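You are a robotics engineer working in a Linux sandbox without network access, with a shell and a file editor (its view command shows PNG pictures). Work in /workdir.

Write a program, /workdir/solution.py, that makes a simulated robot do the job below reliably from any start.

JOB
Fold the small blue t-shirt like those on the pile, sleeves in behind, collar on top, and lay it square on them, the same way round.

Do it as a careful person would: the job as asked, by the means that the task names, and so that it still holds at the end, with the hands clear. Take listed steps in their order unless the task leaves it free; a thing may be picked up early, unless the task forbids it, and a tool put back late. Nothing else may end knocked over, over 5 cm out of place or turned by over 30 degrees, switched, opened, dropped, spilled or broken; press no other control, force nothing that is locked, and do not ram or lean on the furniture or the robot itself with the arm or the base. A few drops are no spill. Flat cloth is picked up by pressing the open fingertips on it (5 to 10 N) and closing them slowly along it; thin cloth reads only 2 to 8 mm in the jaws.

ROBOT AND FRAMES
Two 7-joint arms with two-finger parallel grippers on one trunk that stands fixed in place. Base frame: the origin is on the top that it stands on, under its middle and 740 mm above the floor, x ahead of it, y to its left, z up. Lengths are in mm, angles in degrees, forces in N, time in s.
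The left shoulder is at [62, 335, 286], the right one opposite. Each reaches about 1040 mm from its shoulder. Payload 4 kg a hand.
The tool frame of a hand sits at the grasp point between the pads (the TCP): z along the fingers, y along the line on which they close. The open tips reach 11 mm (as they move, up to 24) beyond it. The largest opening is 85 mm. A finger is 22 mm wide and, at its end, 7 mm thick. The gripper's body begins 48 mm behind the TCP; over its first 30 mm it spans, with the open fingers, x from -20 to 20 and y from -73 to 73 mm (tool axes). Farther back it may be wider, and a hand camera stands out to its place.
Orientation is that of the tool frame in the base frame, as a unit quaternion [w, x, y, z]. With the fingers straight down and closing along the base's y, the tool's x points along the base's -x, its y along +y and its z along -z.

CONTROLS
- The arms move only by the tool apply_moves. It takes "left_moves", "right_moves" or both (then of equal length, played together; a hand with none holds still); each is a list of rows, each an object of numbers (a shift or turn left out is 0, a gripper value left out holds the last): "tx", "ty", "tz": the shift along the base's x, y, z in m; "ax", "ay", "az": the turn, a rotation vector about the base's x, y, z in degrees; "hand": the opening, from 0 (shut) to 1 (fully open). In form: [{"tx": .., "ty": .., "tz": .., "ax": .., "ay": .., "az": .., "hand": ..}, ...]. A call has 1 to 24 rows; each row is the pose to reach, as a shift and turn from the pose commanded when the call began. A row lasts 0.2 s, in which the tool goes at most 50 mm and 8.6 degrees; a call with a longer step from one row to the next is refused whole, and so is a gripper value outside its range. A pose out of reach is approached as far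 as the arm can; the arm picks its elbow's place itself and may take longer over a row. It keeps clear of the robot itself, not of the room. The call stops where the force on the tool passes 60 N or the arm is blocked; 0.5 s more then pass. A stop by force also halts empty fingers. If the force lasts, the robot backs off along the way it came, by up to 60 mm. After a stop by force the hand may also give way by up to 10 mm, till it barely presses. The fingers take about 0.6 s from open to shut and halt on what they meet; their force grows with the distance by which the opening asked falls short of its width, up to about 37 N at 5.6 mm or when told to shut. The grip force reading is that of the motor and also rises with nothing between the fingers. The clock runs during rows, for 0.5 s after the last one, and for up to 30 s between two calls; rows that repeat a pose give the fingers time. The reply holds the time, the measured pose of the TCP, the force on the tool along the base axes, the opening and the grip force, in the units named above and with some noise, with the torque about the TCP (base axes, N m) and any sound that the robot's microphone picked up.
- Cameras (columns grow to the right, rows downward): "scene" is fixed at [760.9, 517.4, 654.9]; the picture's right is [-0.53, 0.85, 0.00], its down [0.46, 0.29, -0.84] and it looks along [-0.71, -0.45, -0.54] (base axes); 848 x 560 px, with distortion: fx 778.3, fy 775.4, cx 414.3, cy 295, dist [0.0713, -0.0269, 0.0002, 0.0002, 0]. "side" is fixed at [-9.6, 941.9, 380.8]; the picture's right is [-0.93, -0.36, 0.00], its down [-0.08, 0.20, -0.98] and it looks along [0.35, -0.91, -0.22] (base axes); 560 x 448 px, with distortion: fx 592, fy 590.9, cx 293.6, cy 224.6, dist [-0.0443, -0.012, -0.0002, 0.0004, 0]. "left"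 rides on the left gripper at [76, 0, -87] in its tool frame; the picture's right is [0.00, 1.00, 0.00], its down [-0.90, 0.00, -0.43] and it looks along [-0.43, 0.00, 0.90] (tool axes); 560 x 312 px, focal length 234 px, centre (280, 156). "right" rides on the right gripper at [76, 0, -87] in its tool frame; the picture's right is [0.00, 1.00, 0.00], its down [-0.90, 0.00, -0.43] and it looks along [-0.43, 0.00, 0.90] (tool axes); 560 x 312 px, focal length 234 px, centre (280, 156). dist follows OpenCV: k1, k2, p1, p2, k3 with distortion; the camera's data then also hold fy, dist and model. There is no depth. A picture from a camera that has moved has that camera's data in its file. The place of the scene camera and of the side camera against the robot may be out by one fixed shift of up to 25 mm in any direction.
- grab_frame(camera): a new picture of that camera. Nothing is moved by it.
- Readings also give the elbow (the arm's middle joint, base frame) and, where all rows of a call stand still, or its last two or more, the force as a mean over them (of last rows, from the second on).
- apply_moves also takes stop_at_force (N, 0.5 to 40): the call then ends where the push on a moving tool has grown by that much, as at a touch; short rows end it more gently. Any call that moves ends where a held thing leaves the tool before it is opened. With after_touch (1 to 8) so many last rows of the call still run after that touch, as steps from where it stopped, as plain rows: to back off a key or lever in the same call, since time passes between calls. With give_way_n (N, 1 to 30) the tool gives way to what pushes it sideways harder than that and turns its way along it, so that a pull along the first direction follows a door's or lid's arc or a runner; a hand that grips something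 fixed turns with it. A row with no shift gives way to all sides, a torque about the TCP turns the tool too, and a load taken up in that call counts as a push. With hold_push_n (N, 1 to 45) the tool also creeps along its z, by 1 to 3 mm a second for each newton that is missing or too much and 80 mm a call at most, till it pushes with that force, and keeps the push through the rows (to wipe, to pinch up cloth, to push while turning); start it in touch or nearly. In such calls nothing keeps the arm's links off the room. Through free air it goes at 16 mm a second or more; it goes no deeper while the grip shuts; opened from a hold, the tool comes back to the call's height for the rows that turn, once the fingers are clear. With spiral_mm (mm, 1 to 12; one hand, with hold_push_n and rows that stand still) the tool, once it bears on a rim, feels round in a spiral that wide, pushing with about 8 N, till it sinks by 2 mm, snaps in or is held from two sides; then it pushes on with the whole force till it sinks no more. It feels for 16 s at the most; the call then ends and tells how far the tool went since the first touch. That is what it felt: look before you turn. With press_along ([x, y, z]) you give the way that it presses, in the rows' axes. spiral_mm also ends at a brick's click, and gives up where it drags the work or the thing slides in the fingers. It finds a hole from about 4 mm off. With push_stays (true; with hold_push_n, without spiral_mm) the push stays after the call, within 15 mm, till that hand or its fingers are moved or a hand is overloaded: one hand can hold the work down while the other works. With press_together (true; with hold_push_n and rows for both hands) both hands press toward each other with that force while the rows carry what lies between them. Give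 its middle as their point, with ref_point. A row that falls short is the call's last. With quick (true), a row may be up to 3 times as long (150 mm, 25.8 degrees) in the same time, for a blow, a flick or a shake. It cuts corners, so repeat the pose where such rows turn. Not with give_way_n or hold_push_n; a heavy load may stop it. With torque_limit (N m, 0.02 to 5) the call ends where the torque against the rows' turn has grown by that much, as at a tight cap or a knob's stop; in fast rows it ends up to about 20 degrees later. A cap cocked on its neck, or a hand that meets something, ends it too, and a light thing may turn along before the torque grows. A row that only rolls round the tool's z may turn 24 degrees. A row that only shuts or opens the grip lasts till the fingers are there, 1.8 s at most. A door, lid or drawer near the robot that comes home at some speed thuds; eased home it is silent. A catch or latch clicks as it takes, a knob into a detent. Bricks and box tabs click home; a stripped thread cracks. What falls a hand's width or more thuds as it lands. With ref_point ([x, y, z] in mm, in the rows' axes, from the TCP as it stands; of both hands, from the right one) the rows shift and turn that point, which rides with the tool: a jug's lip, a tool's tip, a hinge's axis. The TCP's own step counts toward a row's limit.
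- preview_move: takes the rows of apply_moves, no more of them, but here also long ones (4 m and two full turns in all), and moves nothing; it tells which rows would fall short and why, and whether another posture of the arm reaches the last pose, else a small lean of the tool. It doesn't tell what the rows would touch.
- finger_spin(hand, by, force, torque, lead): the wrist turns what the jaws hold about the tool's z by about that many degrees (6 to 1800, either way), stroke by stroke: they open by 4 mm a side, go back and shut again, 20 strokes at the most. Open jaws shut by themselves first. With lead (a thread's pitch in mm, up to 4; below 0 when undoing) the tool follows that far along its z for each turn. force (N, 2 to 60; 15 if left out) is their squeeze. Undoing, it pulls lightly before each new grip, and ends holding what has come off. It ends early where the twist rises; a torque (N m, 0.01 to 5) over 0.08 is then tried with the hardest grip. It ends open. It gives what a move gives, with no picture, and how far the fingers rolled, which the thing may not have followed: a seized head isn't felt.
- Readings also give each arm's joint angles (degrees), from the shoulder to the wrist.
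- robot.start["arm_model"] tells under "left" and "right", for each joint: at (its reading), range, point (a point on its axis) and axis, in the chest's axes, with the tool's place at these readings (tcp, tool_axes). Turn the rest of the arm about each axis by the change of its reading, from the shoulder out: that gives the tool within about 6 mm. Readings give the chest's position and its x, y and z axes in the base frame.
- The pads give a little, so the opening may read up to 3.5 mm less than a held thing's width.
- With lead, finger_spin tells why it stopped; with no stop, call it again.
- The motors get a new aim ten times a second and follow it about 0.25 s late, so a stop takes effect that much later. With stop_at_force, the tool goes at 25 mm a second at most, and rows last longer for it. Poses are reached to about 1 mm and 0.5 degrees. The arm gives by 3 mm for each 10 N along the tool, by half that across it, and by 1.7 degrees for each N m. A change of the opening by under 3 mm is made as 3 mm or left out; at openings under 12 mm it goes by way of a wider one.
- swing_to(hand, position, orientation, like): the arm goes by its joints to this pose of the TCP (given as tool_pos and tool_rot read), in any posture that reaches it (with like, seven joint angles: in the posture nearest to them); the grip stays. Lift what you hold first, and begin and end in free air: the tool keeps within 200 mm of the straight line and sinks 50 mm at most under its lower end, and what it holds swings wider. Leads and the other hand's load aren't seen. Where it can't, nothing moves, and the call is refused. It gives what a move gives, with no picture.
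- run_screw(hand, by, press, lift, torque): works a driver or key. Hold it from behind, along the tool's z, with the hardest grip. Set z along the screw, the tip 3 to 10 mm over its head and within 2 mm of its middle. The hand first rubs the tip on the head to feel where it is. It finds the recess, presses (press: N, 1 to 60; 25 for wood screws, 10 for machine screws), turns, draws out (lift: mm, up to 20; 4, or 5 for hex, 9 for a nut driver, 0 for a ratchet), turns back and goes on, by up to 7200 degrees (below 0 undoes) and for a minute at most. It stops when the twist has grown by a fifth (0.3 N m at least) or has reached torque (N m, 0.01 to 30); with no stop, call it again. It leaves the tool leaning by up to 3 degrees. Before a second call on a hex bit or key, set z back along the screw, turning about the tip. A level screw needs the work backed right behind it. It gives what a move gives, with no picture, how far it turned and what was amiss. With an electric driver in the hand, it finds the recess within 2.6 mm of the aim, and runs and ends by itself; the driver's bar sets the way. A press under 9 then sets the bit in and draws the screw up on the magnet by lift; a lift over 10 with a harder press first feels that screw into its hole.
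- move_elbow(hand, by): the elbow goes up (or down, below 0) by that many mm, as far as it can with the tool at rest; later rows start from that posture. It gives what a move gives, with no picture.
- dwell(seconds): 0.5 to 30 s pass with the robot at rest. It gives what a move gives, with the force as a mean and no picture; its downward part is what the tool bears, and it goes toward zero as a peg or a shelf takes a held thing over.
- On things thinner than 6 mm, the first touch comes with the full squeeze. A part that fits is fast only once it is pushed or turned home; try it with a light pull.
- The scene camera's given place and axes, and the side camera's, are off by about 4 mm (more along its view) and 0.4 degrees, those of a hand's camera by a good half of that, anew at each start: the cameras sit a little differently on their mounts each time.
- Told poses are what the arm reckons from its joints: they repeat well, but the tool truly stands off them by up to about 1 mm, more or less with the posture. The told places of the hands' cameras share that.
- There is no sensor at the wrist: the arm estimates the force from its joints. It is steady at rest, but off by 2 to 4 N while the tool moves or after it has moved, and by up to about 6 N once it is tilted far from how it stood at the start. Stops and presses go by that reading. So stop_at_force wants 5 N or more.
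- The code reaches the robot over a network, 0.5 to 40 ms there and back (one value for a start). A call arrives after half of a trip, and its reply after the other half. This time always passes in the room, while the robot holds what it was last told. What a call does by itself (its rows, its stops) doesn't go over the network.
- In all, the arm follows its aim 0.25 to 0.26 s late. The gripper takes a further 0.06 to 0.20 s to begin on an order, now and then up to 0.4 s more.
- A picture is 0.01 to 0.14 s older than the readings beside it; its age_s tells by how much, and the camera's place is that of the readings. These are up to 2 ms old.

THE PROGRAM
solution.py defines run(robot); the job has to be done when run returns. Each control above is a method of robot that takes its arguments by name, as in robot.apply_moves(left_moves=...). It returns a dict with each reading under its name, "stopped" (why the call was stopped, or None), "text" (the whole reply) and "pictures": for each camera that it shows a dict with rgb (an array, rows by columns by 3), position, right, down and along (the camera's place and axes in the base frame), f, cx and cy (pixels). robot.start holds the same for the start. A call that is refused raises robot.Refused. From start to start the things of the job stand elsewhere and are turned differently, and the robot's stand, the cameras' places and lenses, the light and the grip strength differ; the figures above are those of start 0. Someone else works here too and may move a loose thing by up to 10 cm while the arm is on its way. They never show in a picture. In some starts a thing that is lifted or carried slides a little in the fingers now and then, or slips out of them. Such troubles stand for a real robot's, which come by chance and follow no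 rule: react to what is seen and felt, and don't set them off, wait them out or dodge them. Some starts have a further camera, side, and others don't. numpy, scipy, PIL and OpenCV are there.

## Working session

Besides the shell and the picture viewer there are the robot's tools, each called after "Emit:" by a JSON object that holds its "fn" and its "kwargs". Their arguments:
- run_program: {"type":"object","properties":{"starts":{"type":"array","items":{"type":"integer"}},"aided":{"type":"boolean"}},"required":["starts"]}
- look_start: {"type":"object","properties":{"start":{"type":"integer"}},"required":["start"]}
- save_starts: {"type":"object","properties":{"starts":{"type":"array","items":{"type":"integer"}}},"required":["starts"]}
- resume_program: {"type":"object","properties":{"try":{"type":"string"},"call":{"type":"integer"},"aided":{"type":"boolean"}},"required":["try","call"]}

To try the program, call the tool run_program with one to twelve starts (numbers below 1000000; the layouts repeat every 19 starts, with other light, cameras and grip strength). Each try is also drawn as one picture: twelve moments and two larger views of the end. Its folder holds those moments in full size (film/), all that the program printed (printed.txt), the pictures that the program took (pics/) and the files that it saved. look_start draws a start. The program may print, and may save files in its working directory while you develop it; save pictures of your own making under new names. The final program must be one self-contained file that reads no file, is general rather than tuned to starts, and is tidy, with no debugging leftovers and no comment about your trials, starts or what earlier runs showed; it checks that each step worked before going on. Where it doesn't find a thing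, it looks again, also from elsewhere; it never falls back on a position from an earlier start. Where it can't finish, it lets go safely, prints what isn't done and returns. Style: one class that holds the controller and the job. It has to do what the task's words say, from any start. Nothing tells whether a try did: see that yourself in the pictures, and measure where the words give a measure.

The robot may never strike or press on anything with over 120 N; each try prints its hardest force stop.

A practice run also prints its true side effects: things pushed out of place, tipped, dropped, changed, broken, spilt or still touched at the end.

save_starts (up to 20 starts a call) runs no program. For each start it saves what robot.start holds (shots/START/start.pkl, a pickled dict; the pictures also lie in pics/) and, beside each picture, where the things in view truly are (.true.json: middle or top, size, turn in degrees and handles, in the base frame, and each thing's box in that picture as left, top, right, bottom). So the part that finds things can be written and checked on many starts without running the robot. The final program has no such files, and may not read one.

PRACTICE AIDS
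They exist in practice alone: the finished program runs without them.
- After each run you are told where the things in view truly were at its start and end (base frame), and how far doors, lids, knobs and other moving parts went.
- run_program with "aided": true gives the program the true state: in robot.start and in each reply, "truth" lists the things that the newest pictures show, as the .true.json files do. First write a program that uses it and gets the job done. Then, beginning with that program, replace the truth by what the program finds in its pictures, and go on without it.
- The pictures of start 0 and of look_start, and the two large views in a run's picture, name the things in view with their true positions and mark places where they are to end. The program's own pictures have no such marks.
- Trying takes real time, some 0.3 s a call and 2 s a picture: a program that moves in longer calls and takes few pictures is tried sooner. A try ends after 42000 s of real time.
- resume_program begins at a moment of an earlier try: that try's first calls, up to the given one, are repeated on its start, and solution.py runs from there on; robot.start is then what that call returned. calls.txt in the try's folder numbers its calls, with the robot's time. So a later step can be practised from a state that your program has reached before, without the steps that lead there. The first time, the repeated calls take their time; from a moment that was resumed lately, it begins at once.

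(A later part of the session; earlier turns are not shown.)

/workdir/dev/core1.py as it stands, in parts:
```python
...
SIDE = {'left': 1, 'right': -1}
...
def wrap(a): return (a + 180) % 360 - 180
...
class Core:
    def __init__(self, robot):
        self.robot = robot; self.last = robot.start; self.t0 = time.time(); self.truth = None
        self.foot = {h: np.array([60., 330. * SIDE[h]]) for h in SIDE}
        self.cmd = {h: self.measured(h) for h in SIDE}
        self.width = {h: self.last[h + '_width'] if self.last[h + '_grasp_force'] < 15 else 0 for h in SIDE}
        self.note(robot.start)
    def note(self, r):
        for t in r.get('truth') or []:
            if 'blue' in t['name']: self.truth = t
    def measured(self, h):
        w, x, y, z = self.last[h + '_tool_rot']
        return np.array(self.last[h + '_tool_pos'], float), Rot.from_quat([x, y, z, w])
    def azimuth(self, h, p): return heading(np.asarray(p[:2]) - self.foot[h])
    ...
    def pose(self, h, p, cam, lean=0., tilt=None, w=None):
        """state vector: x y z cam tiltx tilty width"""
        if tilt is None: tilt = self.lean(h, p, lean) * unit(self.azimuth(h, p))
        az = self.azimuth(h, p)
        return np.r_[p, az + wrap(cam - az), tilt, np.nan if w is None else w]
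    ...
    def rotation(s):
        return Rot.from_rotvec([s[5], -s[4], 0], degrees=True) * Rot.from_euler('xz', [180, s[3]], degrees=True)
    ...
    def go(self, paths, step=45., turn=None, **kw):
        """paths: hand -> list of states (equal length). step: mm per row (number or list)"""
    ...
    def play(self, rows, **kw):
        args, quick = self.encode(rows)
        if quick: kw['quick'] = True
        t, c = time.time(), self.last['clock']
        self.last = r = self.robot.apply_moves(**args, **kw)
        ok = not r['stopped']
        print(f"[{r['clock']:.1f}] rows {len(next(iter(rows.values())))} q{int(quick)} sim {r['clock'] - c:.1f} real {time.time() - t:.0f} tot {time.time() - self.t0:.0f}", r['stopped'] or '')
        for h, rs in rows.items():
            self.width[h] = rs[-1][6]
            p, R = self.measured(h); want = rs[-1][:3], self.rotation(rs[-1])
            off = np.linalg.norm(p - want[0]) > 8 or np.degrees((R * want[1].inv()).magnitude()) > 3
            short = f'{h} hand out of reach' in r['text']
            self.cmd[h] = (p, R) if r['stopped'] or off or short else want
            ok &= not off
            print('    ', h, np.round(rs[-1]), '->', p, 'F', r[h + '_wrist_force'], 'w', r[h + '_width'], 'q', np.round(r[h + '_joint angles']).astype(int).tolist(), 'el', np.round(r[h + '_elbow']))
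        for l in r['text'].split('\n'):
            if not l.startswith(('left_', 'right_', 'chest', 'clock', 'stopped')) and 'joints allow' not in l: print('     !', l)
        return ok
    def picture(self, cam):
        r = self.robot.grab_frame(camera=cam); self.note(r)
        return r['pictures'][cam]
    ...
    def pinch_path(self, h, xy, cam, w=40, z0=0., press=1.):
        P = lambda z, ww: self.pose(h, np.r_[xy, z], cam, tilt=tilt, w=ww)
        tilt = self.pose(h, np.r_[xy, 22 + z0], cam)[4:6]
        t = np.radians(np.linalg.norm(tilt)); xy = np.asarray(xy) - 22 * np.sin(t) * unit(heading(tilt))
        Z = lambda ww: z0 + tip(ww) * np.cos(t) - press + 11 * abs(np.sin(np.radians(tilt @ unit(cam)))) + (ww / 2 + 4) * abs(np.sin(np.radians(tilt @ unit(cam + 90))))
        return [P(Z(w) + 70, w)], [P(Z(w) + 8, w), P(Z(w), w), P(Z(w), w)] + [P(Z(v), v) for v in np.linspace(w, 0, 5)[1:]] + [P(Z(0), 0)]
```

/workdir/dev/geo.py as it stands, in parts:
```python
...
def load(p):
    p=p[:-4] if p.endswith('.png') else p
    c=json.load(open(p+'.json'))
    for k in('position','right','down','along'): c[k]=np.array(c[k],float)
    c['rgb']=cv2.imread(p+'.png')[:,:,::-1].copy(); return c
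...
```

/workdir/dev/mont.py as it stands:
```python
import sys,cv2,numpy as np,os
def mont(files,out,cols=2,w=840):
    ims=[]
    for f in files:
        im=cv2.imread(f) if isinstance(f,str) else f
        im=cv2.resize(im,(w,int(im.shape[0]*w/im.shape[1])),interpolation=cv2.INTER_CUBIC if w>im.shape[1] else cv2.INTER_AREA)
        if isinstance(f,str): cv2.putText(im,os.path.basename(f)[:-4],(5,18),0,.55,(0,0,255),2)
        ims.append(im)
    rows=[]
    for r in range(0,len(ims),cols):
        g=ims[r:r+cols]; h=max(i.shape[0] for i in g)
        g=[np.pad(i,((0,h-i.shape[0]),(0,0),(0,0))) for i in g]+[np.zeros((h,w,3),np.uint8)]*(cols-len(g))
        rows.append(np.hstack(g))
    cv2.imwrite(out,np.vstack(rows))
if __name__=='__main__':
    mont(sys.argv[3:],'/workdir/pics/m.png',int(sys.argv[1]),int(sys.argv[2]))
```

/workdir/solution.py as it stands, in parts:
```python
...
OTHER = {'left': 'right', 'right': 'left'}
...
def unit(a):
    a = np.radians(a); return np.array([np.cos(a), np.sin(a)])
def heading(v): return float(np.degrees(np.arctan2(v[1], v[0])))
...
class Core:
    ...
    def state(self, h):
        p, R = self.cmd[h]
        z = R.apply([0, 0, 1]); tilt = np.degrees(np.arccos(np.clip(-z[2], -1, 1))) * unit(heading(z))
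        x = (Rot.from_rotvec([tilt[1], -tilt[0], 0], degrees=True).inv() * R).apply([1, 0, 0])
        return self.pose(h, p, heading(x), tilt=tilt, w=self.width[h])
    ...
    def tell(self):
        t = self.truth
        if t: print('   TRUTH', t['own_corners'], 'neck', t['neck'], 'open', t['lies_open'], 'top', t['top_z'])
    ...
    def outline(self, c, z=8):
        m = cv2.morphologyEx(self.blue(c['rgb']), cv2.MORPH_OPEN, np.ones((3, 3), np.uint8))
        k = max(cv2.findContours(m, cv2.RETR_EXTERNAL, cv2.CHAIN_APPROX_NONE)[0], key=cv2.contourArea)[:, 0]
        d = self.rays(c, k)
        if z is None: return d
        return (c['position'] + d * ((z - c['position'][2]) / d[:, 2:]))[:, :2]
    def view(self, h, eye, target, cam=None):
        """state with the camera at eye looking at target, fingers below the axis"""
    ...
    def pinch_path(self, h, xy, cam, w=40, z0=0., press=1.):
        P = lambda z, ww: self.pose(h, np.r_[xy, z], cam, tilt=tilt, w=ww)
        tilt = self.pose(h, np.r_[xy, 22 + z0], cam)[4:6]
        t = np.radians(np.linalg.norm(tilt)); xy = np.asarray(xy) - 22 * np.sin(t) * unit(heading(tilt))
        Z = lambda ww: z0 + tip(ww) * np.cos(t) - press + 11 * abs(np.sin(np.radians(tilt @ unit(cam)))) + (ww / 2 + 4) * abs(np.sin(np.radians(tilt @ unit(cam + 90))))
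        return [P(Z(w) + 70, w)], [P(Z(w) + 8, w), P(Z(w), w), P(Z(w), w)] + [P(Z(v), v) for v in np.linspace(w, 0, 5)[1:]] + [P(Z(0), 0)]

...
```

```bash
cd /workdir; ls runs/004_start0/pics/*.png | xargs -n1 basename | tr '\n' ' '; sed -n 20,42p runs/004_start0/printed.txt | cut -c1-200; python3 dev/mont.py 4 480 $(ls runs/004_start0/pics/*.png | tail -n +5)
```

```text
000_left.png 000_right.png 000_scene.png 000_side.png 002_left.png 003_right.png 004_scene.png 018_left.png 019_scene.png 024_left.png 025_scene.png 027_left.png 029_left.png 032_left.png 034_right.png 035_scene.png 036_side.png 037_left.png 039_right.png 044_right.png 045_scene.png 047_right.png      left [340. 430. 250.  80.  -8. -50.  85.] -> [340.4 429.7 250. ] F [-1.9, 0.6, 0.2] w 85.2 q [94, -46, 117, 99, -2, 86, -59] el [ 95. 630. 579.]
[15.8] rows 4 q1 sim 2.2 real 5 tot 47 
     right [224. 213. 113.  70.   0.   0.  40.] -> [225.4 213.3 113.1] F [2.1, -0.3, 0.1] w 40.0 q [68, 46, -10, 75, 8, 60, -8] el [179. -54. 581.]
[28.6] rows 9 q0 sim 12.8 real 437 tot 484 
     right [224. 213.  45.  70.   0.   0.   0.] -> [225.4 213.   45.4] F [-0.7, -0.3, 2.2] w 8.0 q [68, 51, -9, 78, 9, 51, -9] el [187. -29. 551.]
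[30.6] rows 7 q1 sim 2.0 real 39 tot 523 
     right [250.  50. 520.  70.   3.   7.   0.] -> [251.9  48.9 519.3] F [2.3, 0.2, -0.9] w 7.6 q [55, 14, -12, 52, 3, 107, 4] el [ 121. -252.  695.]
   TRUTH [[263.0, 85.0, 267.0], [250.0, 66.0, 271.0], [282.0, 7.0, 286.0], [202.0, 104.0, 290.0]] neck [255.0, -7.0, 366.0] open 0.15 top 516.0
   lowest [251.  50. 278.]
[34.3] rows 12 q1 sim 3.7 real 70 tot 596 
     right [ 285. -102.   60.   70.    0.    0.    0.] -> [ 285.5 -101.4   60.3] F [1.6, 3.5, -0.5] w 7.6 q [39, 28, -9, 129, 10, 24, 14] el [ 218. -210.  657.]
[36.5] rows 6 q1 sim 2.2 real 34 tot 630 
     right [ 330. -300.  250.   -0.    0.    0.   60.] -> [ 330.3 -299.3  251. ] F [1.1, 2.6, 0.3] w 60.4 q [14, -1, 8, 119, 0, 62, -6] el [  53. -337.  707.]
[39.2] rows 6 q1 sim 2.7 real 6 tot 636 
     left [227.  95. 290.  -9.  24. -10.  85.] -> [226.3  94.2 289.9] F [-3.0, 1.5, -0.6] w 85.2 q [78, -14, 2, 128, 26, 54, -81] el [ 45. 430. 694.]
     right [ 340. -430.  250.  -80.   -8.   50.   85.] -> [ 341.1 -429.9  250.6] F [0.2, 2.2, 1.7] w 85.2 q [-22, 35, 37, 99, -34, 105, -9] el [ 282. -429.  629.]
   TRUTH [[237.0, 136.0, 16.0], [236.0, 122.0, 2.0], [262.0, 63.0, 1.0], [205.0, 80.0, 8.0]] neck [271.0, -31.0, 2.0] open 0.27 top 56.0
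far [257.54868813 142.51769757] -83.28454581687211
[42.4] rows 2 q1 sim 3.2 real 7 tot 646 
     left [227. 107.  89. -10.  25.  -5.  85.] -> [226.9 104.  140.5] F [0.6, 0.2, -0.3] w 85.2 q [51, 10, -31, 145, 64, 32, -130] el [110. 278. 700.]
     ! left hand out of reach, approached as far as the arm can: row 2 (row 2: joint 4 at its end (1 is at the shoulder); short by 52.0 mm and 1.0 degrees)
[43.7] rows 2 q1 sim 1.3 real 3 tot 649 
     left [259. 129.  91.   7.   0.   0.  40.] -> [259.7 128.7  91.6] F [-0.1, -0.6, -1.4] w 39.6 q [10, 27, -45, 132, 36, 33, -90] el [247. 303. 662.]
```

View /workdir/pics/m.png

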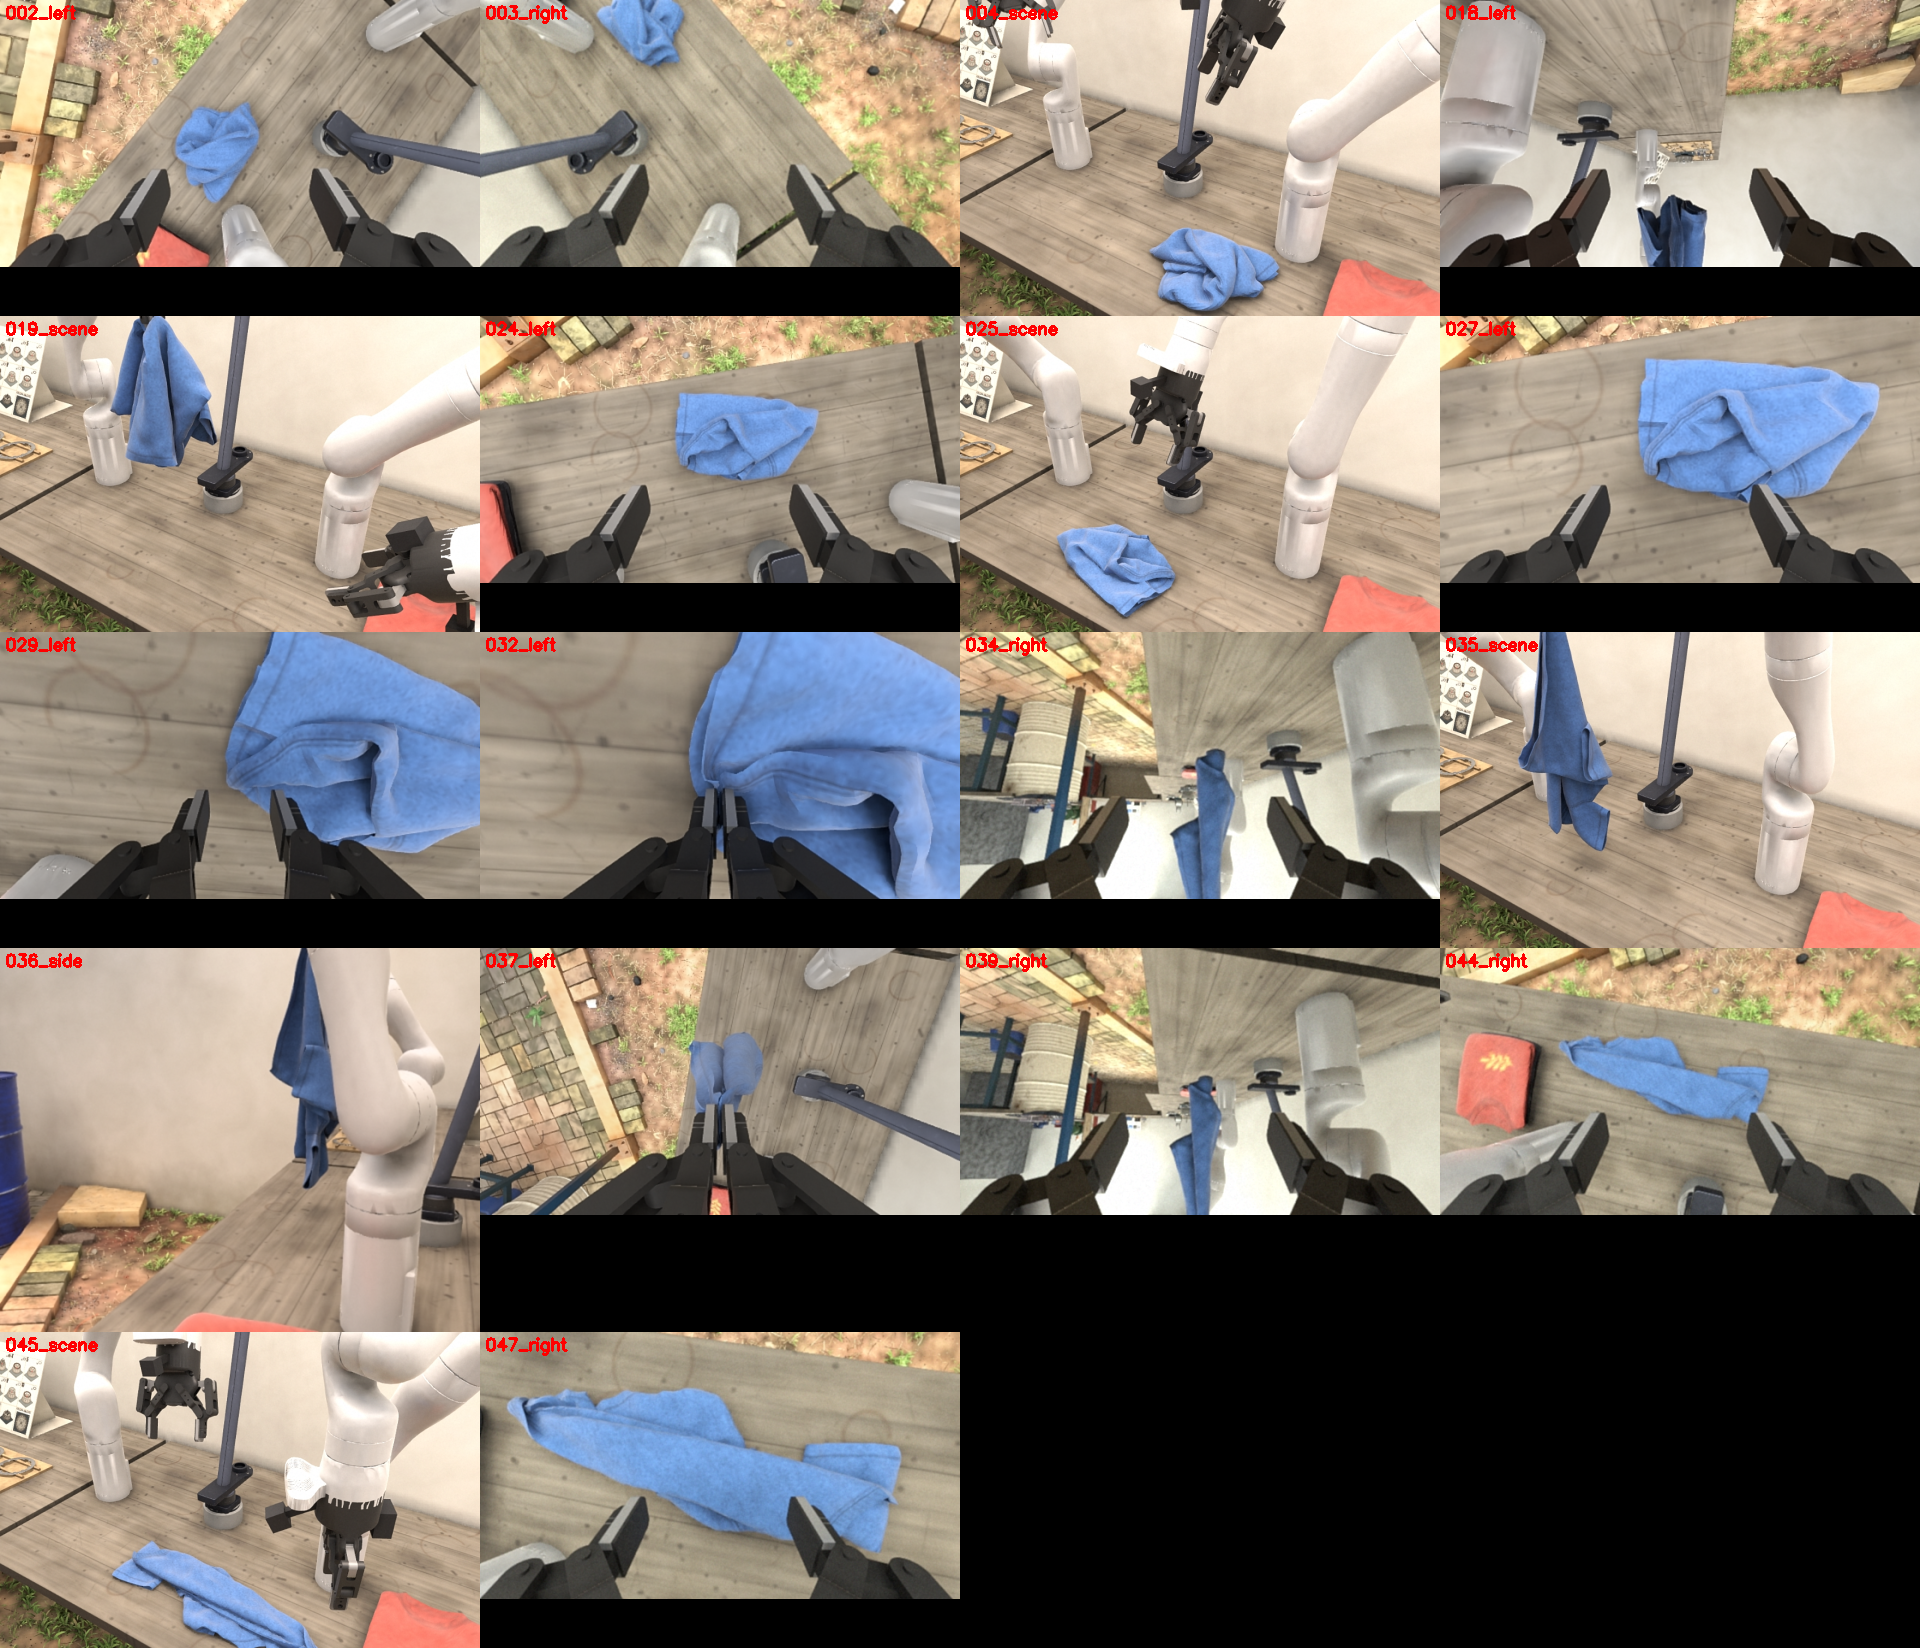

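```bash
cd /workdir; python3 - <<'EOF'
s=open('dev/core1.py').read()
s=s.replace("    def picture(self, cam):", '''    def chain(self, h, q):
        """joint points, joint axes, tcp, tool rotation"""
        m = self.model[h]; R = np.eye(3); t = np.array(self.last['chest position'], float); pts, axes = [], []
        for p, a, d in zip(np.array(m['point']), np.array(m['axis']), np.radians(np.asarray(q) - m['at'])):
            pts.append(R @ p + t); axes.append(R @ a)
            Q = cv2.Rodrigues(a / np.linalg.norm(a) * d)[0]
            t = t + R @ (p - Q @ p); R = R @ Q
        return np.array(pts), np.array(axes), R @ m['tcp'] + t, R @ np.array(m['tool_axes']).T
    def posture(self, h, s):
        R = self.rotation(s).as_matrix(); wrist = s[:3] - 310 * R[:, 2]
        az = self.azimuth(h, wrist)
        q = np.array([-SIDE[h] * az, 20, 0, 110, 0, 50, SIDE[h] * wrap(s[3] - az) * -1], float)
        free = [0, 1, 3, 4, 5, 6]
        for _ in range(40):
            pts, axes, p, Q = self.chain(h, q)
            e = np.r_[(s[:3] - p) / 300, cv2.Rodrigues(R @ Q.T)[0].ravel()]
            if np.linalg.norm(e) < 1e-3: break
            J = np.c_[np.cross(axes, p - pts) / 300, axes].T[:, free]
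            d = J.T @ np.linalg.solve(J @ J.T + 1e-3 * np.eye(6), e)
            q[free] += np.degrees(d * min(1, .5 / abs(d).max()))
        return wrap(q)
    def swing(self, h, s):
        R = self.rotation(s); x, y, z, w = R.as_quat(); q = self.posture(h, s)
        t, c = time.time(), self.last['clock']
        try:
            self.last = r = self.robot.swing_to(hand=h, position=[float(v) for v in s[:3]], orientation=[float(v) for v in (w, x, y, z)], like=[float(v) for v in q])
        except self.robot.Refused as e:
            print('     ! swing refused', h, np.round(s), np.round(q), e)
            return self.go({h: [s]}, step=100)
        self.cmd[h] = self.measured(h) if r['stopped'] else (s[:3], R)
        print(f"[{r['clock']:.1f}] swing sim {r['clock'] - c:.1f} real {time.time() - t:.0f}", h, np.round(s), '->', r[h + '_tool_pos'], 'like', np.round(q).astype(int).tolist(), 'q', np.round(r[h + '_joint angles']).astype(int).tolist(), r['stopped'] or '')
        return not r['stopped']
    def picture(self, cam):''')
s=s.replace("        self.note(robot.start)\n","        self.note(robot.start); self.model = robot.start['arm_model']\n")
s=s.replace("""        return [P(Z(w) + 70, w)], [P(Z(w) + 8, w), P(Z(w), w), P(Z(w), w)] + [P(Z(v), v) for v in np.linspace(w, 0, 5)[1:]] + [P(Z(0), 0)]""",
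"""        return P(Z(w) + 110, w), [P(Z(w) + 55, w), P(Z(w) + 12, w), P(Z(w), w), P(Z(w) - .1, w), P(Z(w / 2), w / 2), P(Z(0) + 1.5, 0), P(Z(0) + 4, 0), P(Z(0) + 10, 0)]""")
s=s.replace("""'clock', 'stopped'))""","""'clock', 'stopped', 'hardest', 'stops so'))""")
s=s.replace("        ok = not r['stopped']\n","        ok = not r['stopped']; self.note(r)\n")
open('dev/core2.py','w').write(s)
EOF
cat > dev/kin.py <<'EOF'
"""rough emulation of the Cartesian controller, for checking paths offline"""
import numpy as np, cv2, pickle
LO=np.array([-175,-126,-175,2,-175,-117,-175.]); HI=np.array([175,126,175,145,175,117,175.])
def track(b,h,q,p,R):
    q=np.array(q,float)
    for _ in range(60):
        pts,axes,t,Q=b.chain(h,q)
        e=np.r_[(p-t)/300,cv2.Rodrigues(R@Q.T)[0].ravel()]
        if np.linalg.norm(e)<5e-4: break
        J=np.c_[np.cross(axes,t-pts)/300,axes].T
        for k in range(2):
            d=J.T@np.linalg.solve(J@J.T+1e-3*np.eye(6),e)
            J[:,((q>=HI)&(d>0))|((q<=LO)&(d<0))]=0
        q=np.clip(q+np.degrees(d*min(1,.1/abs(d).max())),LO,HI)
    return q,np.linalg.norm(e)*300
EOF
python3 - <<'EOF'
import sys,pickle; sys.path.insert(0,'/workdir/dev')
import core2 as S, numpy as np, kin
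np.set_printoptions(suppress=True,linewidth=200)
class R: start=pickle.load(open('/workdir/shots/0/start.pkl','rb'))
b=S.Core(R)
print(b.chain('right',[60, 38, -9, 92, 7, 51, -2])[2], b.chain('left',[131, 47, 151, 134, -44, 81, 26])[0].round())
def path(h,ss):
    q=b.posture(h,ss[0]); print(h); prev=ss[0]
    for s in ss:
        worst=0
        for t in np.linspace(0,1,8)[1:]:
            m=prev+(s-prev)*t; q,e=kin.track(b,h,q,m[:3],b.rotation(m).as_matrix()); worst=max(worst,e)
        prev=s; P=b.chain(h,q)[0]
        print('  ',s[:6].round(),'planar',b.posture(h,s).round(),'q',q.round(),'err',round(worst),'el',P[3].round(),'wr',P[5].round())
h='right'
path(h,[b.pose(h,[330,-150,40],0)])
path(h,[b.pose(h,[340,-330,280],-80,tilt=[-8,55]),b.pose(h,[300,-120,290],-90,tilt=[0,55]),b.pose(h,[300,30,290],-90,tilt=[0,55]),b.pose(h,[300,-137,450],-90),b.pose(h,[380,-260,420],0),b.pose(h,[360,180,30],0)])
path(h,[b.pose(h,[340,-330,280],-80,tilt=[-8,55]),b.pose(h,[300,-120,290],90,tilt=[0,45]),b.pose(h,[300,30,290],90,tilt=[0,55]),b.pose(h,[300,-137,450],90),b.pose(h,[110,260,420],0),b.pose(h,[100,0,180],0),b.pose(h,[95,-180,30],0)])
h='left'
path(h,[b.pose(h,[260,130,22],0),b.pose(h,[290,100,560],-90),b.pose(h,[290,100,560],90),b.pose(h,[300,137,450],90),b.pose(h,[380,260,420],0),b.pose(h,[360,-180,30],0)])
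path(h,[b.pose(h,[30,130,22],0)])
EOF
```

```text
[262.60397538 121.90815288 109.54557131] [[  60.  330.  158.]
 [  64.  326.  286.]
 [ -32.  206.  429.]
 [-130.   85.  571.]
 [  55.  179.  566.]
 [ 149.  230.  564.]
 [ 201.  184.  412.]]
right
   [ 330. -150.   40.    0.    0.    0.] planar [ 33.  31.   0. 129.  -0.  20. -33.] q [ 33.  31.   0. 129.  -0.  20. -33.] err 0 el [ 245. -214.  645.] wr [ 330. -150.  350.]
right
   [ 340. -330.  280.  -80.   -8.   55.] planar [-39.  25.   0. 108. -34.  93. -28.] q [-39.  25.   0. 108. -34.  93. -28.] err 0 el [ 193. -444.  669.] wr [ 377. -583.  455.]
   [ 300. -120.  290.  -90.    0.   55.] planar [-11.   5.   0. 134. -59.  70. -43.] q [-21.   6. -11. 134. -58.  69. -44.] err 0 el [  95. -349.  705.] wr [ 300. -374.  467.]
   [300.  30. 290. -90.   0.  55.] planar [ 24.   7.   0. 131. -80.  50. -53.] q [ -0.   9. -27. 130. -78.  45. -54.] err 0 el [ 123. -336.  702.] wr [ 300. -224.  467.]
   [ 300. -137.  450.  -90.    0.    0.] planar [  39.   -0.    0.   81.   -0.  100. -129.] q [   5.    1.  -34.   80.    0.  100. -129.] err 0 el [  63. -336.  707.] wr [ 300. -137.  760.]
   [ 380. -260.  420.    0.    0.    0.] planar [ 12.   2.   0.  84.  -0.  94. -12.] q [ -9.   3. -23.  83.   1.  94. -13.] err 0 el [  76. -339.  706.] wr [ 380. -260.  729.]
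   [360. 180.  30.   0.   0.   0.] planar [ 59.  54.   0.  73.  -0.  53. -59.] q [ 48.  57. -24.  72.  24.  55. -76.] err 0 el [302. -74. 516.] wr [360. 180. 340.]
right
   [ 340. -330.  280.  -80.   -8.   55.] planar [-39.  25.   0. 108. -34.  93. -28.] q [-39.  25.   0. 108. -34.  93. -28.] err 0 el [ 193. -444.  669.] wr [ 377. -583.  455.]
   [ 300. -120.  290.   90.    0.   45.] planar [ -2.  -1.   0. 130. -51.  65. 121.] q [-35.   0. -32. 129. -51.  65. 121.] err 0 el [  56. -335.  707.] wr [ 300. -339.  509.]
   [300.  30. 290.  90.   0.  55.] planar [ 24.   7.   0. 131. -80.  50. 127.] q [-17.  12. -47. 130. -76.  40. 125.] err 0 el [ 137. -362.  698.] wr [ 300. -224.  467.]
   [ 300. -137.  450.   90.    0.    0.] planar [ 39.  -0.   0.  81.  -0. 100.  51.] q [-14.   2. -54.  79.   1. 100.  50.] err 0 el [  65. -340.  707.] wr [ 300. -137.  760.]
   [110. 260. 420.   0.   1.   8.] planar [ 85.  37.   0.  34.  -0. 101. -85.] q [ 74.  40. -38.  33.  27. 104. -95.] err 0 el [140. -73. 609.] wr [107. 217. 726.]
   [100.   0. 180.   0.   0.   0.] planar [ 83.  13.   0. 118.  -0.  49. -83.] q [  48.   19.  -44.  117.   17.   51. -101.] err 0 el [ 153. -239.  686.] wr [100.   0. 490.]
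   [  95. -180.   30.    0.   -5.  -20.] planar [ 77.  35.   0. 141.   0.  26. -77.] q [  56.   39.  -28.  140.   32.   31. -113.] err 0 el [ 212. -118.  616.] wr [120. -72. 319.]
left
   [260. 130.  22.   0.   0.  -0.] planar [ 45.  33.   0. 137.   0.  10. -45.] q [ 45.  33.   0. 137.   0.  10. -45.] err 0 el [224. 175. 641.] wr [260. 130. 332.]
   [290. 100. 560. -90.   8.  -8.] planar [ 45.  -2.   0.  62.  -0. 108.  45.] q [ 38.  -1.  -6.  62.  -0. 108.  46.] err 0 el [ 54. 341. 707.] wr [245. 146. 863.]
   [290. 100. 560.  90.   8.  -8.] planar [  45.   -2.    0.   62.   -0.  108. -135.] q [  35.   -1.   -9.   62.   -0.  108. -134.] err 0 el [ 54. 341. 707.] wr [245. 146. 863.]
   [300. 137. 450.  90.   0.  -0.] planar [  39.   -0.    0.   81.   -0.  100. -129.] q [  32.   -0.   -7.   80.   -0.  100. -129.] err 0 el [ 62. 335. 707.] wr [300. 137. 760.]
   [380. 260. 420.  -0.   0.  -0.] planar [ 12.   2.   0.  84.  -0.  94. -12.] q [ 19.   2.   7.  84.  -0.  94. -12.] err 0 el [ 74. 331. 706.] wr [380. 260. 729.]
   [ 360. -180.   30.   -0.    0.   -0.] planar [ 59.  54.   0.  73.   0.  53. -59.] q [ 57.  55.  -4.  73.   4.  53. -62.] err 0 el [250.  45. 530.] wr [ 360. -180.  340.]
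left
   [ 30. 130.  22.   0.   2.  11.] planar [ 98.  33.   0. 141.   0.  18. -98.] q [ 98.  33.   0. 141.   0.  18. -98.] err 0 el [ 32. 101. 638.] wr [ 21.  69. 325.]
```

```bash
cd /workdir; python3 - <<'EOF'
s=open('dev/core2.py').read()
s=s.replace("P(Z(w), w), P(Z(w) - .1, w), P(Z(w / 2), w / 2), P(Z(0) + 1.5, 0), P(Z(0) + 4, 0), P(Z(0) + 10, 0)]","P(Z(w), w), P(Z(w / 2), w / 2), P(Z(w / 2), 0)]")
s=s.replace("    def picture(self, cam):", '''    def spheres(self, h, s):
        w = s[6] / 2
        T = np.array([[0, w + 6, 0, 14], [0, -w - 6, 0, 14], [0, w + 12, -55, 24], [0, -w - 12, -55, 24], [0, 0, -115, 45], [-38, 0, -105, 28],
                      [76, 0, -87, 28], [0, 0, -175, 47], [50, 0, -190, 35], [0, 0, -240, 47], [0, 0, -310, 55]], float)
        return np.c_[self.rotation(s).apply(T[:, :3]) + s[:3], T[:, 3]]
    def clearance(self, h, s):
        S = self.spheres(h, s); pts = self.chain(h, self.posture(h, s))[0]
        arm = np.c_[np.linspace(pts[3], pts[5], 6), np.full(6, 55)]
        best = 1e9
        for a, b, r, own in ([[0, 0, 0], [0, 0, 50], 52, 0], [[-75, 0, 90], [45, 0, 90], 42, 0], [[0, 0, 100], [-190, 0, 800], 22, 0],
                        *[[np.r_[self.foot[k], 0], np.r_[self.foot[k], 290], 52, k == h] for k in SIDE]):
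            T = S if own else np.r_[S, arm]; a = np.array(a, float); d = np.array(b) - a
            t = np.clip((T[:, :3] - a) @ d / (d @ d), 0, 1)
            best = min(best, (np.linalg.norm(T[:, :3] - a - t[:, None] * d, axis=1) - r - T[:, 3]).min())
        return best
    def picture(self, cam):''')
open('dev/core2.py','w').write(s)
EOF
cat dev/core2.py > solution.py; cat >> solution.py <<'EOF'

KEEP = np.full(7, np.nan)
def hang_length(b, A, c):
    d = b.outline(c, None); p = b.cmd[A][0]
    n = np.r_[p[:2] - c['position'][:2], 0]
    P = c['position'] + d * ((p - c['position']) @ n / (d @ n))[:, None]
    low = P[np.argmin(P[:, 2])]; print('   lowest', np.round(low)); return min(p[2] - low[2], 520)

def string_out(b, A, L):
    s = SIDE[A]; cam = b.state(A)[3]
    y1 = min(L - 130, 370); y0 = max(y1 - L - 70, -280)
    b.go({A: [b.pose(A, [250, s * y0, L + 15], cam), b.pose(A, [250, s * (y0 + .4 * (y1 - y0)), L * .72], cam), b.pose(A, [270, s * y1, 50], cam), b.pose(A, [270, s * y1, 50], cam, w=60), b.pose(A, [300, s * (y1 + 20), 200], cam)]}, step=[100, 80, 80, 80, 100])

def side_pose(b, h, x=340, y=330):
    return b.pose(h, [x, SIDE[h] * y, 290], SIDE[h] * 80, tilt=[-8, -55 * SIDE[h]], w=85)

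def tip_of(o, far):
    near = o[np.linalg.norm(o - far, axis=1) < 45]; return heading(near.mean(0) - far)

def run(robot):
    b = Core(robot)
    for h in SIDE: b.swing(h, b.view(h, [260, SIDE[h] * 190, 520], [200, SIDE[h] * 150, 0], -SIDE[h] * 50))
    pics = {h: b.picture(h) for h in SIDE}; b.tell()
    o = b.outline(pics['left' if b.truth['centre'][1] > 0 else 'right'], 12); m = cv2.moments(o.astype(np.float32)); c = np.array([m['m10'], m['m01']]) / m['m00']
    d = np.linalg.norm(o - c, axis=1); opts = []
    for i in range(len(o)):
        if d[i] >= d[np.linalg.norm(o - o[i], axis=1) < 40].max():
            inward = tip_of(o, o[i]); xy = o[i] + 14 * unit(inward)
            for h in SIDE:
                r = np.linalg.norm(xy - b.foot[h])
                for cam in (inward + 90, inward - 90):
                    tw = abs(wrap(cam - b.azimuth(h, xy)))
                    if 170 < r < 720 and tw < 130 and b.clearance(h, b.pose(h, np.r_[xy, 22], cam, w=40)) > 10:
                        opts.append((d[i] - tw * .02 - abs(r - 400) * .01, h, xy, cam))
    _, A, xy, cam = max(opts, key=lambda t: t[0]); B = OTHER[A]; print('first', A, xy, cam)
    b.swing(B, side_pose(b, B, 340, 480))
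    up, down = b.pinch_path(A, xy, cam, 40, z0=3)
    b.swing(A, up)
    b.go({A: down + [b.pose(A, np.r_[(xy + c) / 2, 200], cam), b.pose(A, [250, -SIDE[A] * 100, 560], -SIDE[A] * 70)]}, step=[60] * len(down) + [100, 100])
    pic = b.picture(B); b.picture('scene'); b.tell()
    L = hang_length(b, A, pic)
    string_out(b, A, L)
    b.swing(A, side_pose(b, A)); b.swing(B, b.view(B, [260, SIDE[B] * 50, 400], [250, 0, 0], -10 * SIDE[B]))
    pic = b.picture(B); b.tell()
    o = b.outline(pic, 4); far = o[np.argmax(np.linalg.norm(o - [270, SIDE[A] * (L - 130)], axis=1))]
    inward = tip_of(o, far); print('far', far, inward)
    xy = far + 14 * unit(inward); az = b.azimuth(B, xy)
    cam = min((inward + 90, inward - 90), key=lambda a: abs(wrap(a - az)))
    up, down = b.pinch_path(B, xy, cam, 40, z0=1)
    b.swing(B, up); b.picture(B); s = SIDE[B]
    top = np.array([280, s * 100, 560.])
    b.go({B: down + [b.pose(B, [260, s * 60, 250], cam), b.pose(B, top, -s * 45)]}, step=[60] * len(down) + [100, 80])
    b.picture(A); b.picture('scene'); b.picture(B); b.tell()
    b.go({A: [b.pose(A, [230, -s * 150, 290], -s * 110, tilt=[20, 50 * s], w=85)]}, step=100); b.picture(A); b.tell()
    b.go({A: [b.pose(A, [350, -s * 150, 290], -s * 70, tilt=[-18, 50 * s], w=85)]}, step=100); b.picture(A); b.picture(B); b.tell()
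    def other():
        C = np.array(b.truth['own_corners']); k = np.argmin(np.linalg.norm(C - top, axis=1))
        return C[[1, 0, 1, 0][k]]
    turn = wrap(-s * 90 - heading(other() - top)); print('turn', turn)
    camB = -s * 45 + np.clip(turn, -160, 160)
    G = lambda p, w: b.pose(A, p, -s * 90, tilt=[0, 55 * s], w=w)
    b.go({B: [b.pose(B, top, camB)], A: [G([280, -s * 130, other()[2] + 30], 85)]}, step=60, turn=15); b.picture(A); b.tell()
    b.go({A: [KEEP]}); b.picture(A); b.picture(B); b.picture('scene'); b.tell()
    p = other(); u = (top - p) / np.linalg.norm(top - p); g = p + 22 * u + [0, s * 5, 0]
    b.go({A: [G(g + [0, -s * 45, 15], 85), G(g, 85), G(g, 0)]}, step=60); b.picture(A); b.picture('scene'); b.tell()
    D = np.linalg.norm(g - top); print('D', D)
    camB = b.state(B)[3]; endB = min((-s * 90, s * 90), key=lambda a: abs(a - camB))
    paths = {A: [], B: []}; a0 = np.arctan2(top[2] - g[2], abs(top[1] - g[1])); m0 = (top + g) / 2
    for t in (.33, .67, 1):
        m = m0 + (np.array([280, 0, 440]) - m0) * t; a = a0 * (1 - t); v = np.array([0, s * np.cos(a), np.sin(a)]) * (D - 25 * t) / 2
        paths[B].append(b.pose(B, m + v, camB + (endB - camB) * t)); paths[A].append(b.pose(A, m - v, -s * 90, tilt=[0, 55 * s * (1 - t)]))
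    b.go(paths, step=50, turn=15); b.picture('scene'); b.picture(A); b.picture(B); b.tell()
    D -= 25
    I, O = B, A; s = SIDE[I]; camI = 0 if endB == -s * 90 else s * 20
    P = lambda xi, y, z, w=None: {I: b.pose(I, [xi, s * y, z], camI, w=w), O: b.pose(O, [xi + D, s * y, z], 0, w=w)}
    mid = {I: b.pose(I, [265 - D * .354, -s * 130 + s * D * .354, 435], (endB + camI) / 2), O: b.pose(O, [265 + D * .354, -s * 130 - s * D * .354, 435], -s * 45)}
    way = [mid, P(125, -260, 420), P(125, -260, 415), P(115, -40, 235), P(105, 150, 45), P(105, 180, 30), P(105, 180, 30, 45), P(115, 185, 130)]
    b.go({h: [w[h] for w in way] for h in SIDE}, step=55, turn=15); b.tell()
    b.swing(I, side_pose(b, I, 340, 480))
    b.swing(O, b.view(O, [260, 0, 520], [230, 0, 0], 0)); b.picture(O); b.picture('scene'); b.tell()
    b.swing(O, b.view(O, [260, -s * 90, 330], [240, -s * 90, 0], 0)); b.picture(O)
EOF
cat > dev/fake0.py <<'EOF'
import sys,pickle,numpy as np,importlib
sys.path.insert(0,'/workdir'); sys.path.insert(0,'/workdir/dev')
import solution as S, kin, geo
from scipy.spatial.transform import Rotation as Rot
np.set_printoptions(suppress=True,linewidth=200)
class R:
    class Refused(Exception): pass
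    def __init__(s):
        s.start=pickle.load(open('/workdir/shots/0/start.pkl','rb')); s.d=dict(s.start); s.b=S.Core(s); s.n=0
    def set(s,h,p,Q,q):
        q,e=kin.track(s.b,h,q,p,Q.as_matrix()); x,y,z,w=Q.as_quat()
        if e>2: print('   XXX short',h,p.round(),round(e),q.round())
        s.d.update({h+'_tool_pos':p.round(1),h+'_tool_rot':[w,x,y,z],h+'_joint angles':q})
    def swing_to(s,hand,position,orientation,like):
        s.set(hand,np.array(position),Rot.from_quat(np.roll(orientation,-1)),like); return dict(s.d)
    def apply_moves(s,quick=False,**k):
        for h in S.SIDE:
            p0=np.array(s.d[h+'_tool_pos']); Q0=Rot.from_quat(np.roll(s.d[h+'_tool_rot'],-1))
            for r in k.get(h+'_moves',[]):
                s.set(h,p0+1000*np.array([r['tx'],r['ty'],r['tz']]),Rot.from_rotvec([r['ax'],r['ay'],r['az']],degrees=True)*Q0,s.d[h+'_joint angles'])
        return dict(s.d)
    def grab_frame(s,camera):
        f=(['002_left','003_right','034_right','024_left']+['024_left']*50)[s.n]; s.n+=1
        return dict(s.d,pictures={camera:geo.load('/workdir/runs/004_start0/pics/'+f)},truth=[dict(name='blue',centre=[1,1,1],own_corners=[[280,100,540],[370,60,285],[0,0,0],[0,0,0]],neck=0,lies_open=0,top_z=0)])
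S.hang_length=lambda *a:490
S.run(R())
EOF
python3 dev/fake0.py | grep -v "TRUTH\|rows" | cut -c1-190
```

```text
[0.0] swing sim 0.0 real 0 left [228. 206. 410. -49.  10. -24.  85.] -> [227.8 205.8 410.2] like [-1, -28, 0, 112, -24, 86, 50] q [-1, -28, 0, 112, -24, 86, 50] 
[0.0] swing sim 0.0 real 0 right [ 228. -206.  410.   49.   10.   24.   85.] -> [ 227.8 -205.8  410.2] like [-1, -28, 0, 112, -24, 86, 50] q [-1, -28, 0, 112, -24, 86, 50] 
first right [228.66815429  91.74756798] 16.15152267143219
[0.0] swing sim 0.0 real 0 left [340. 480. 290.  80.  -8. -55.  85.] -> [340. 480. 290.] like [-52, 35, 0, 86, -26, 108, -25] q [-52, 35, 0, 86, -26, 108, -25] 
[0.0] swing sim 0.0 real 0 right [229.  92. 134.  16.   0.   0.  40.] -> [228.7  91.7 134.3] like [68, 31, 0, 100, 0, 50, -52] q [68, 31, 0, 100, 0, 50, -52] 
     right [250. 100. 560.  70.   6.  14.   0.] -> [250. 100. 560.] F [0.0, 0.0, 0.0] w 85.2 q [61, 17, -9, 40, 4, 107, 2] el [ 176. -208.  671.]
     right [ 300. -380.  200.   70.    0.    0.   60.] -> [ 300. -380.  200.] F [0.0, 0.0, 0.0] w 85.2 q [8, -1, 20, 129, 0, 51, 82] el [ 176. -208.  671.]
[0.0] swing sim 0.0 real 0 right [ 340. -330.  290.  -80.   -8.   55.   85.] -> [ 340. -330.  290.] like [-39, 24, 0, 108, -34, 95, -29] q [-39, 24, 0, 108, -34, 95, -29] 
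[0.0] swing sim 0.0 real 0 left [227.  42. 290.  -9.  24. -11.  85.] -> [226.7  42.1 289.7] like [79, -7, 0, 123, 27, 51, -85] q [79, -7, 0, 123, 27, 51, -85] 
far [264.39511189 143.29261952] -98.81880606699264
[0.0] swing sim 0.0 real 0 left [262. 129. 132.  -9.   0.  -0.  40.] -> [262.2 129.5 132.3] like [44, 14, 0, 130, 0, 36, -36] q [44, 14, 0, 130, 0, 36, -36] 
     left [280. 100. 560. -45.   8.  -9.   0.] -> [280. 100. 560.] F [0.0, 0.0, 0.0] w 85.2 q [50, -3, 4, 63, 0, 108, -1] el [134. 316. 700.]
   XXX short right [ 230. -150.  290.] 33 [-119.  -39.  -38.  145.  -36.  117.  -13.]
     right [ 230. -150.  290. -110.   20.   50.   85.] -> [ 230. -150.  290.] F [0.0, 0.0, 0.0] w 85.2 q [-119, -39, -38, 145, -36, 117, -13] el [ 176. -208.  671.]
     right [ 350. -150.  290.  -70.  -18.   50.   85.] -> [ 350. -150.  290.] F [0.0, 0.0, 0.0] w 85.2 q [-142, -39, -104, 110, -56, 117, -16] el [ 176. -208.  671.]
turn -66.03751102542182
     left [ 280.  100.  560. -111.    8.   -9.    0.] -> [280. 100. 560.] F [0.0, 0.0, 0.0] w 85.2 q [53, -3, 6, 63, 0, 108, 65] el [134. 316. 700.]
     right [ 280. -130.  315.  -90.    0.   55.   85.] -> [ 280. -130.  315.] F [0.0, 0.0, 0.0] w 85.2 q [-118, -26, -77, 132, -56, 107, -27] el [ 176. -208.  671.]
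     right [ 280. -130.  315.  -90.   -0.   55.   85.] -> [ 280. -130.  315.] F [0.0, 0.0, 0.0] w 85.2 q [-118, -26, -77, 132, -56, 107, -27] el [ 176. -208.  671.]
     right [363.  68. 306. -90.   0.  55.   0.] -> [363.2  68.  305.7] F [0.0, 0.0, 0.0] w 85.2 q [-101, -46, -87, 117, -94, 105, -57] el [ 176. -208.  671.]
D 269.46526889935933
     right [ 280. -122.  440.  -90.    0.    0.    0.] -> [ 280.  -122.2  440. ] F [0.0, 0.0, 0.0] w 85.2 q [-80, -39, -56, 82, -36, 117, -78] el [ 176. -208.  671.]
     left [280. 122. 440. -90.   0.   0.   0.] -> [280.  122.2 440. ] F [0.0, 0.0, 0.0] w 85.2 q [51, -1, 8, 84, 0, 98, 47] el [134. 316. 700.]
     left [110. 182.  80.  -0.  -5.  15.  45.] -> [110.  182.5  80. ] F [0.0, 0.0, 0.0] w 85.2 q [72, 21, 2, 142, -1, 33, -70] el [134. 316. 700.]
     right [354. 182.  80.  -0.   0.   0.  45.] -> [354.5 182.5  80. ] F [0.0, 0.0, 0.0] w 85.2 q [-98, -61, -125, 70, -49, 73, -28] el [ 176. -208.  671.]
     left [115. 185. 130.   0.  -4.  12.  45.] -> [115. 185. 130.] F [0.0, 0.0, 0.0] w 85.2 q [71, 8, 2, 141, 0, 43, -68] el [134. 316. 700.]
     right [359. 185. 130.  -0.   0.   0.  45.] -> [359.5 185.  130. ] F [0.0, 0.0, 0.0] w 85.2 q [-98, -58, -123, 66, -46, 78, -30] el [ 176. -208.  671.]
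[0.0] swing sim 0.0 real 0 left [340. 480. 290.  80.  -8. -55.  85.] -> [340. 480. 290.] like [-52, 35, 0, 86, -26, 108, -25] q [-52, 35, 0, 86, -26, 108, -25] 
[0.0] swing sim 0.0 real 0 right [223.   0. 411.   0.  22.   0.  85.] -> [222.5   0.  410.7] like [82, 3, 0, 89, 22, 85, -83] q [82, 3, 0, 89, 22, 85, -83] 
[0.0] swing sim 0.0 real 0 right [222. -90. 221.   0.  22.   0.  85.] -> [222.2 -90.  220.8] like [79, 0, 0, 129, 29, 50, -97] q [79, 0, 0, 129, 29, 50, -97] 
```

```bash
cd /workdir; sed -i 's/b.pose(A, \[230, -s \* 150, 290\], -s \* 110, tilt=\[20, 50 \* s\], w=85)/b.pose(A, [440, -s * 100, 290], -s * 60, tilt=[-28, 45 * s], w=85)/; s/b.pose(A, \[350, -s \* 150, 290\], -s \* 70, tilt=\[-18, 50 \* s\], w=85)/b.pose(A, [280, -s * 130, 290], -s * 90, tilt=[0, 55 * s], w=85)/' solution.py; python3 dev/fake0.py | grep -v "TRUTH\|rows" | cut -c1-140 | tail -16; echo "    print('.\n' * 1500)" >> solution.py
```

```text
     right [ 280. -130.  290.  -90.    0.   55.   85.] -> [ 280. -130.  290.] F [0.0, 0.0, 0.0] w 85.2 q [-21, 3, -7, 136, -57, 72, -42] el 
turn -66.03751102542182
     left [ 280.  100.  560. -111.    8.   -9.    0.] -> [280. 100. 560.] F [0.0, 0.0, 0.0] w 85.2 q [53, -3, 6, 63, 0, 108, 65] el [134. 31
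     right [ 280. -130.  315.  -90.    0.   55.   85.] -> [ 280. -130.  315.] F [0.0, 0.0, 0.0] w 85.2 q [-21, 0, -7, 133, -55, 76, -47] el 
     right [ 280. -130.  315.  -90.   -0.   55.   85.] -> [ 280. -130.  315.] F [0.0, 0.0, 0.0] w 85.2 q [-21, 0, -7, 133, -55, 76, -47] el 
     right [363.  68. 306. -90.   0.  55.   0.] -> [363.2  68.  305.7] F [0.0, 0.0, 0.0] w 85.2 q [5, 16, -25, 117, -71, 43, -64] el [ 176. 
D 269.46526889935933
     right [ 280. -122.  440.  -90.    0.    0.    0.] -> [ 280.  -122.2  440. ] F [0.0, 0.0, 0.0] w 85.2 q [12, 0, -31, 83, 0, 98, -132] el
     left [280. 122. 440. -90.   0.   0.   0.] -> [280.  122.2 440. ] F [0.0, 0.0, 0.0] w 85.2 q [51, -1, 8, 84, 0, 98, 47] el [134. 316. 70
     left [110. 182.  80.  -0.  -5.  15.  45.] -> [110.  182.5  80. ] F [0.0, 0.0, 0.0] w 85.2 q [72, 21, 2, 142, -1, 33, -70] el [134. 316.
     right [354. 182.  80.  -0.   0.   0.  45.] -> [354.5 182.5  80. ] F [0.0, 0.0, 0.0] w 85.2 q [49, 53, -22, 71, 20, 60, -73] el [ 176. -
     left [115. 185. 130.   0.  -4.  12.  45.] -> [115. 185. 130.] F [0.0, 0.0, 0.0] w 85.2 q [71, 8, 2, 141, 0, 43, -68] el [134. 316. 700.
     right [359. 185. 130.  -0.   0.   0.  45.] -> [359.5 185.  130. ] F [0.0, 0.0, 0.0] w 85.2 q [49, 50, -23, 67, 19, 67, -72] el [ 176. -
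[0.0] swing sim 0.0 real 0 left [340. 480. 290.  80.  -8. -55.  85.] -> [340. 480. 290.] like [-52, 35, 0, 86, -26, 108, -25] q [-52, 35, 0,
[0.0] swing sim 0.0 real 0 right [223.   0. 411.   0.  22.   0.  85.] -> [222.5   0.  410.7] like [82, 3, 0, 89, 22, 85, -83] q [82, 3, 0, 8
[0.0] swing sim 0.0 real 0 right [222. -90. 221.   0.  22.   0.  85.] -> [222.2 -90.  220.8] like [79, 0, 0, 129, 29, 50, -97] q [79, 0, 0, 
```

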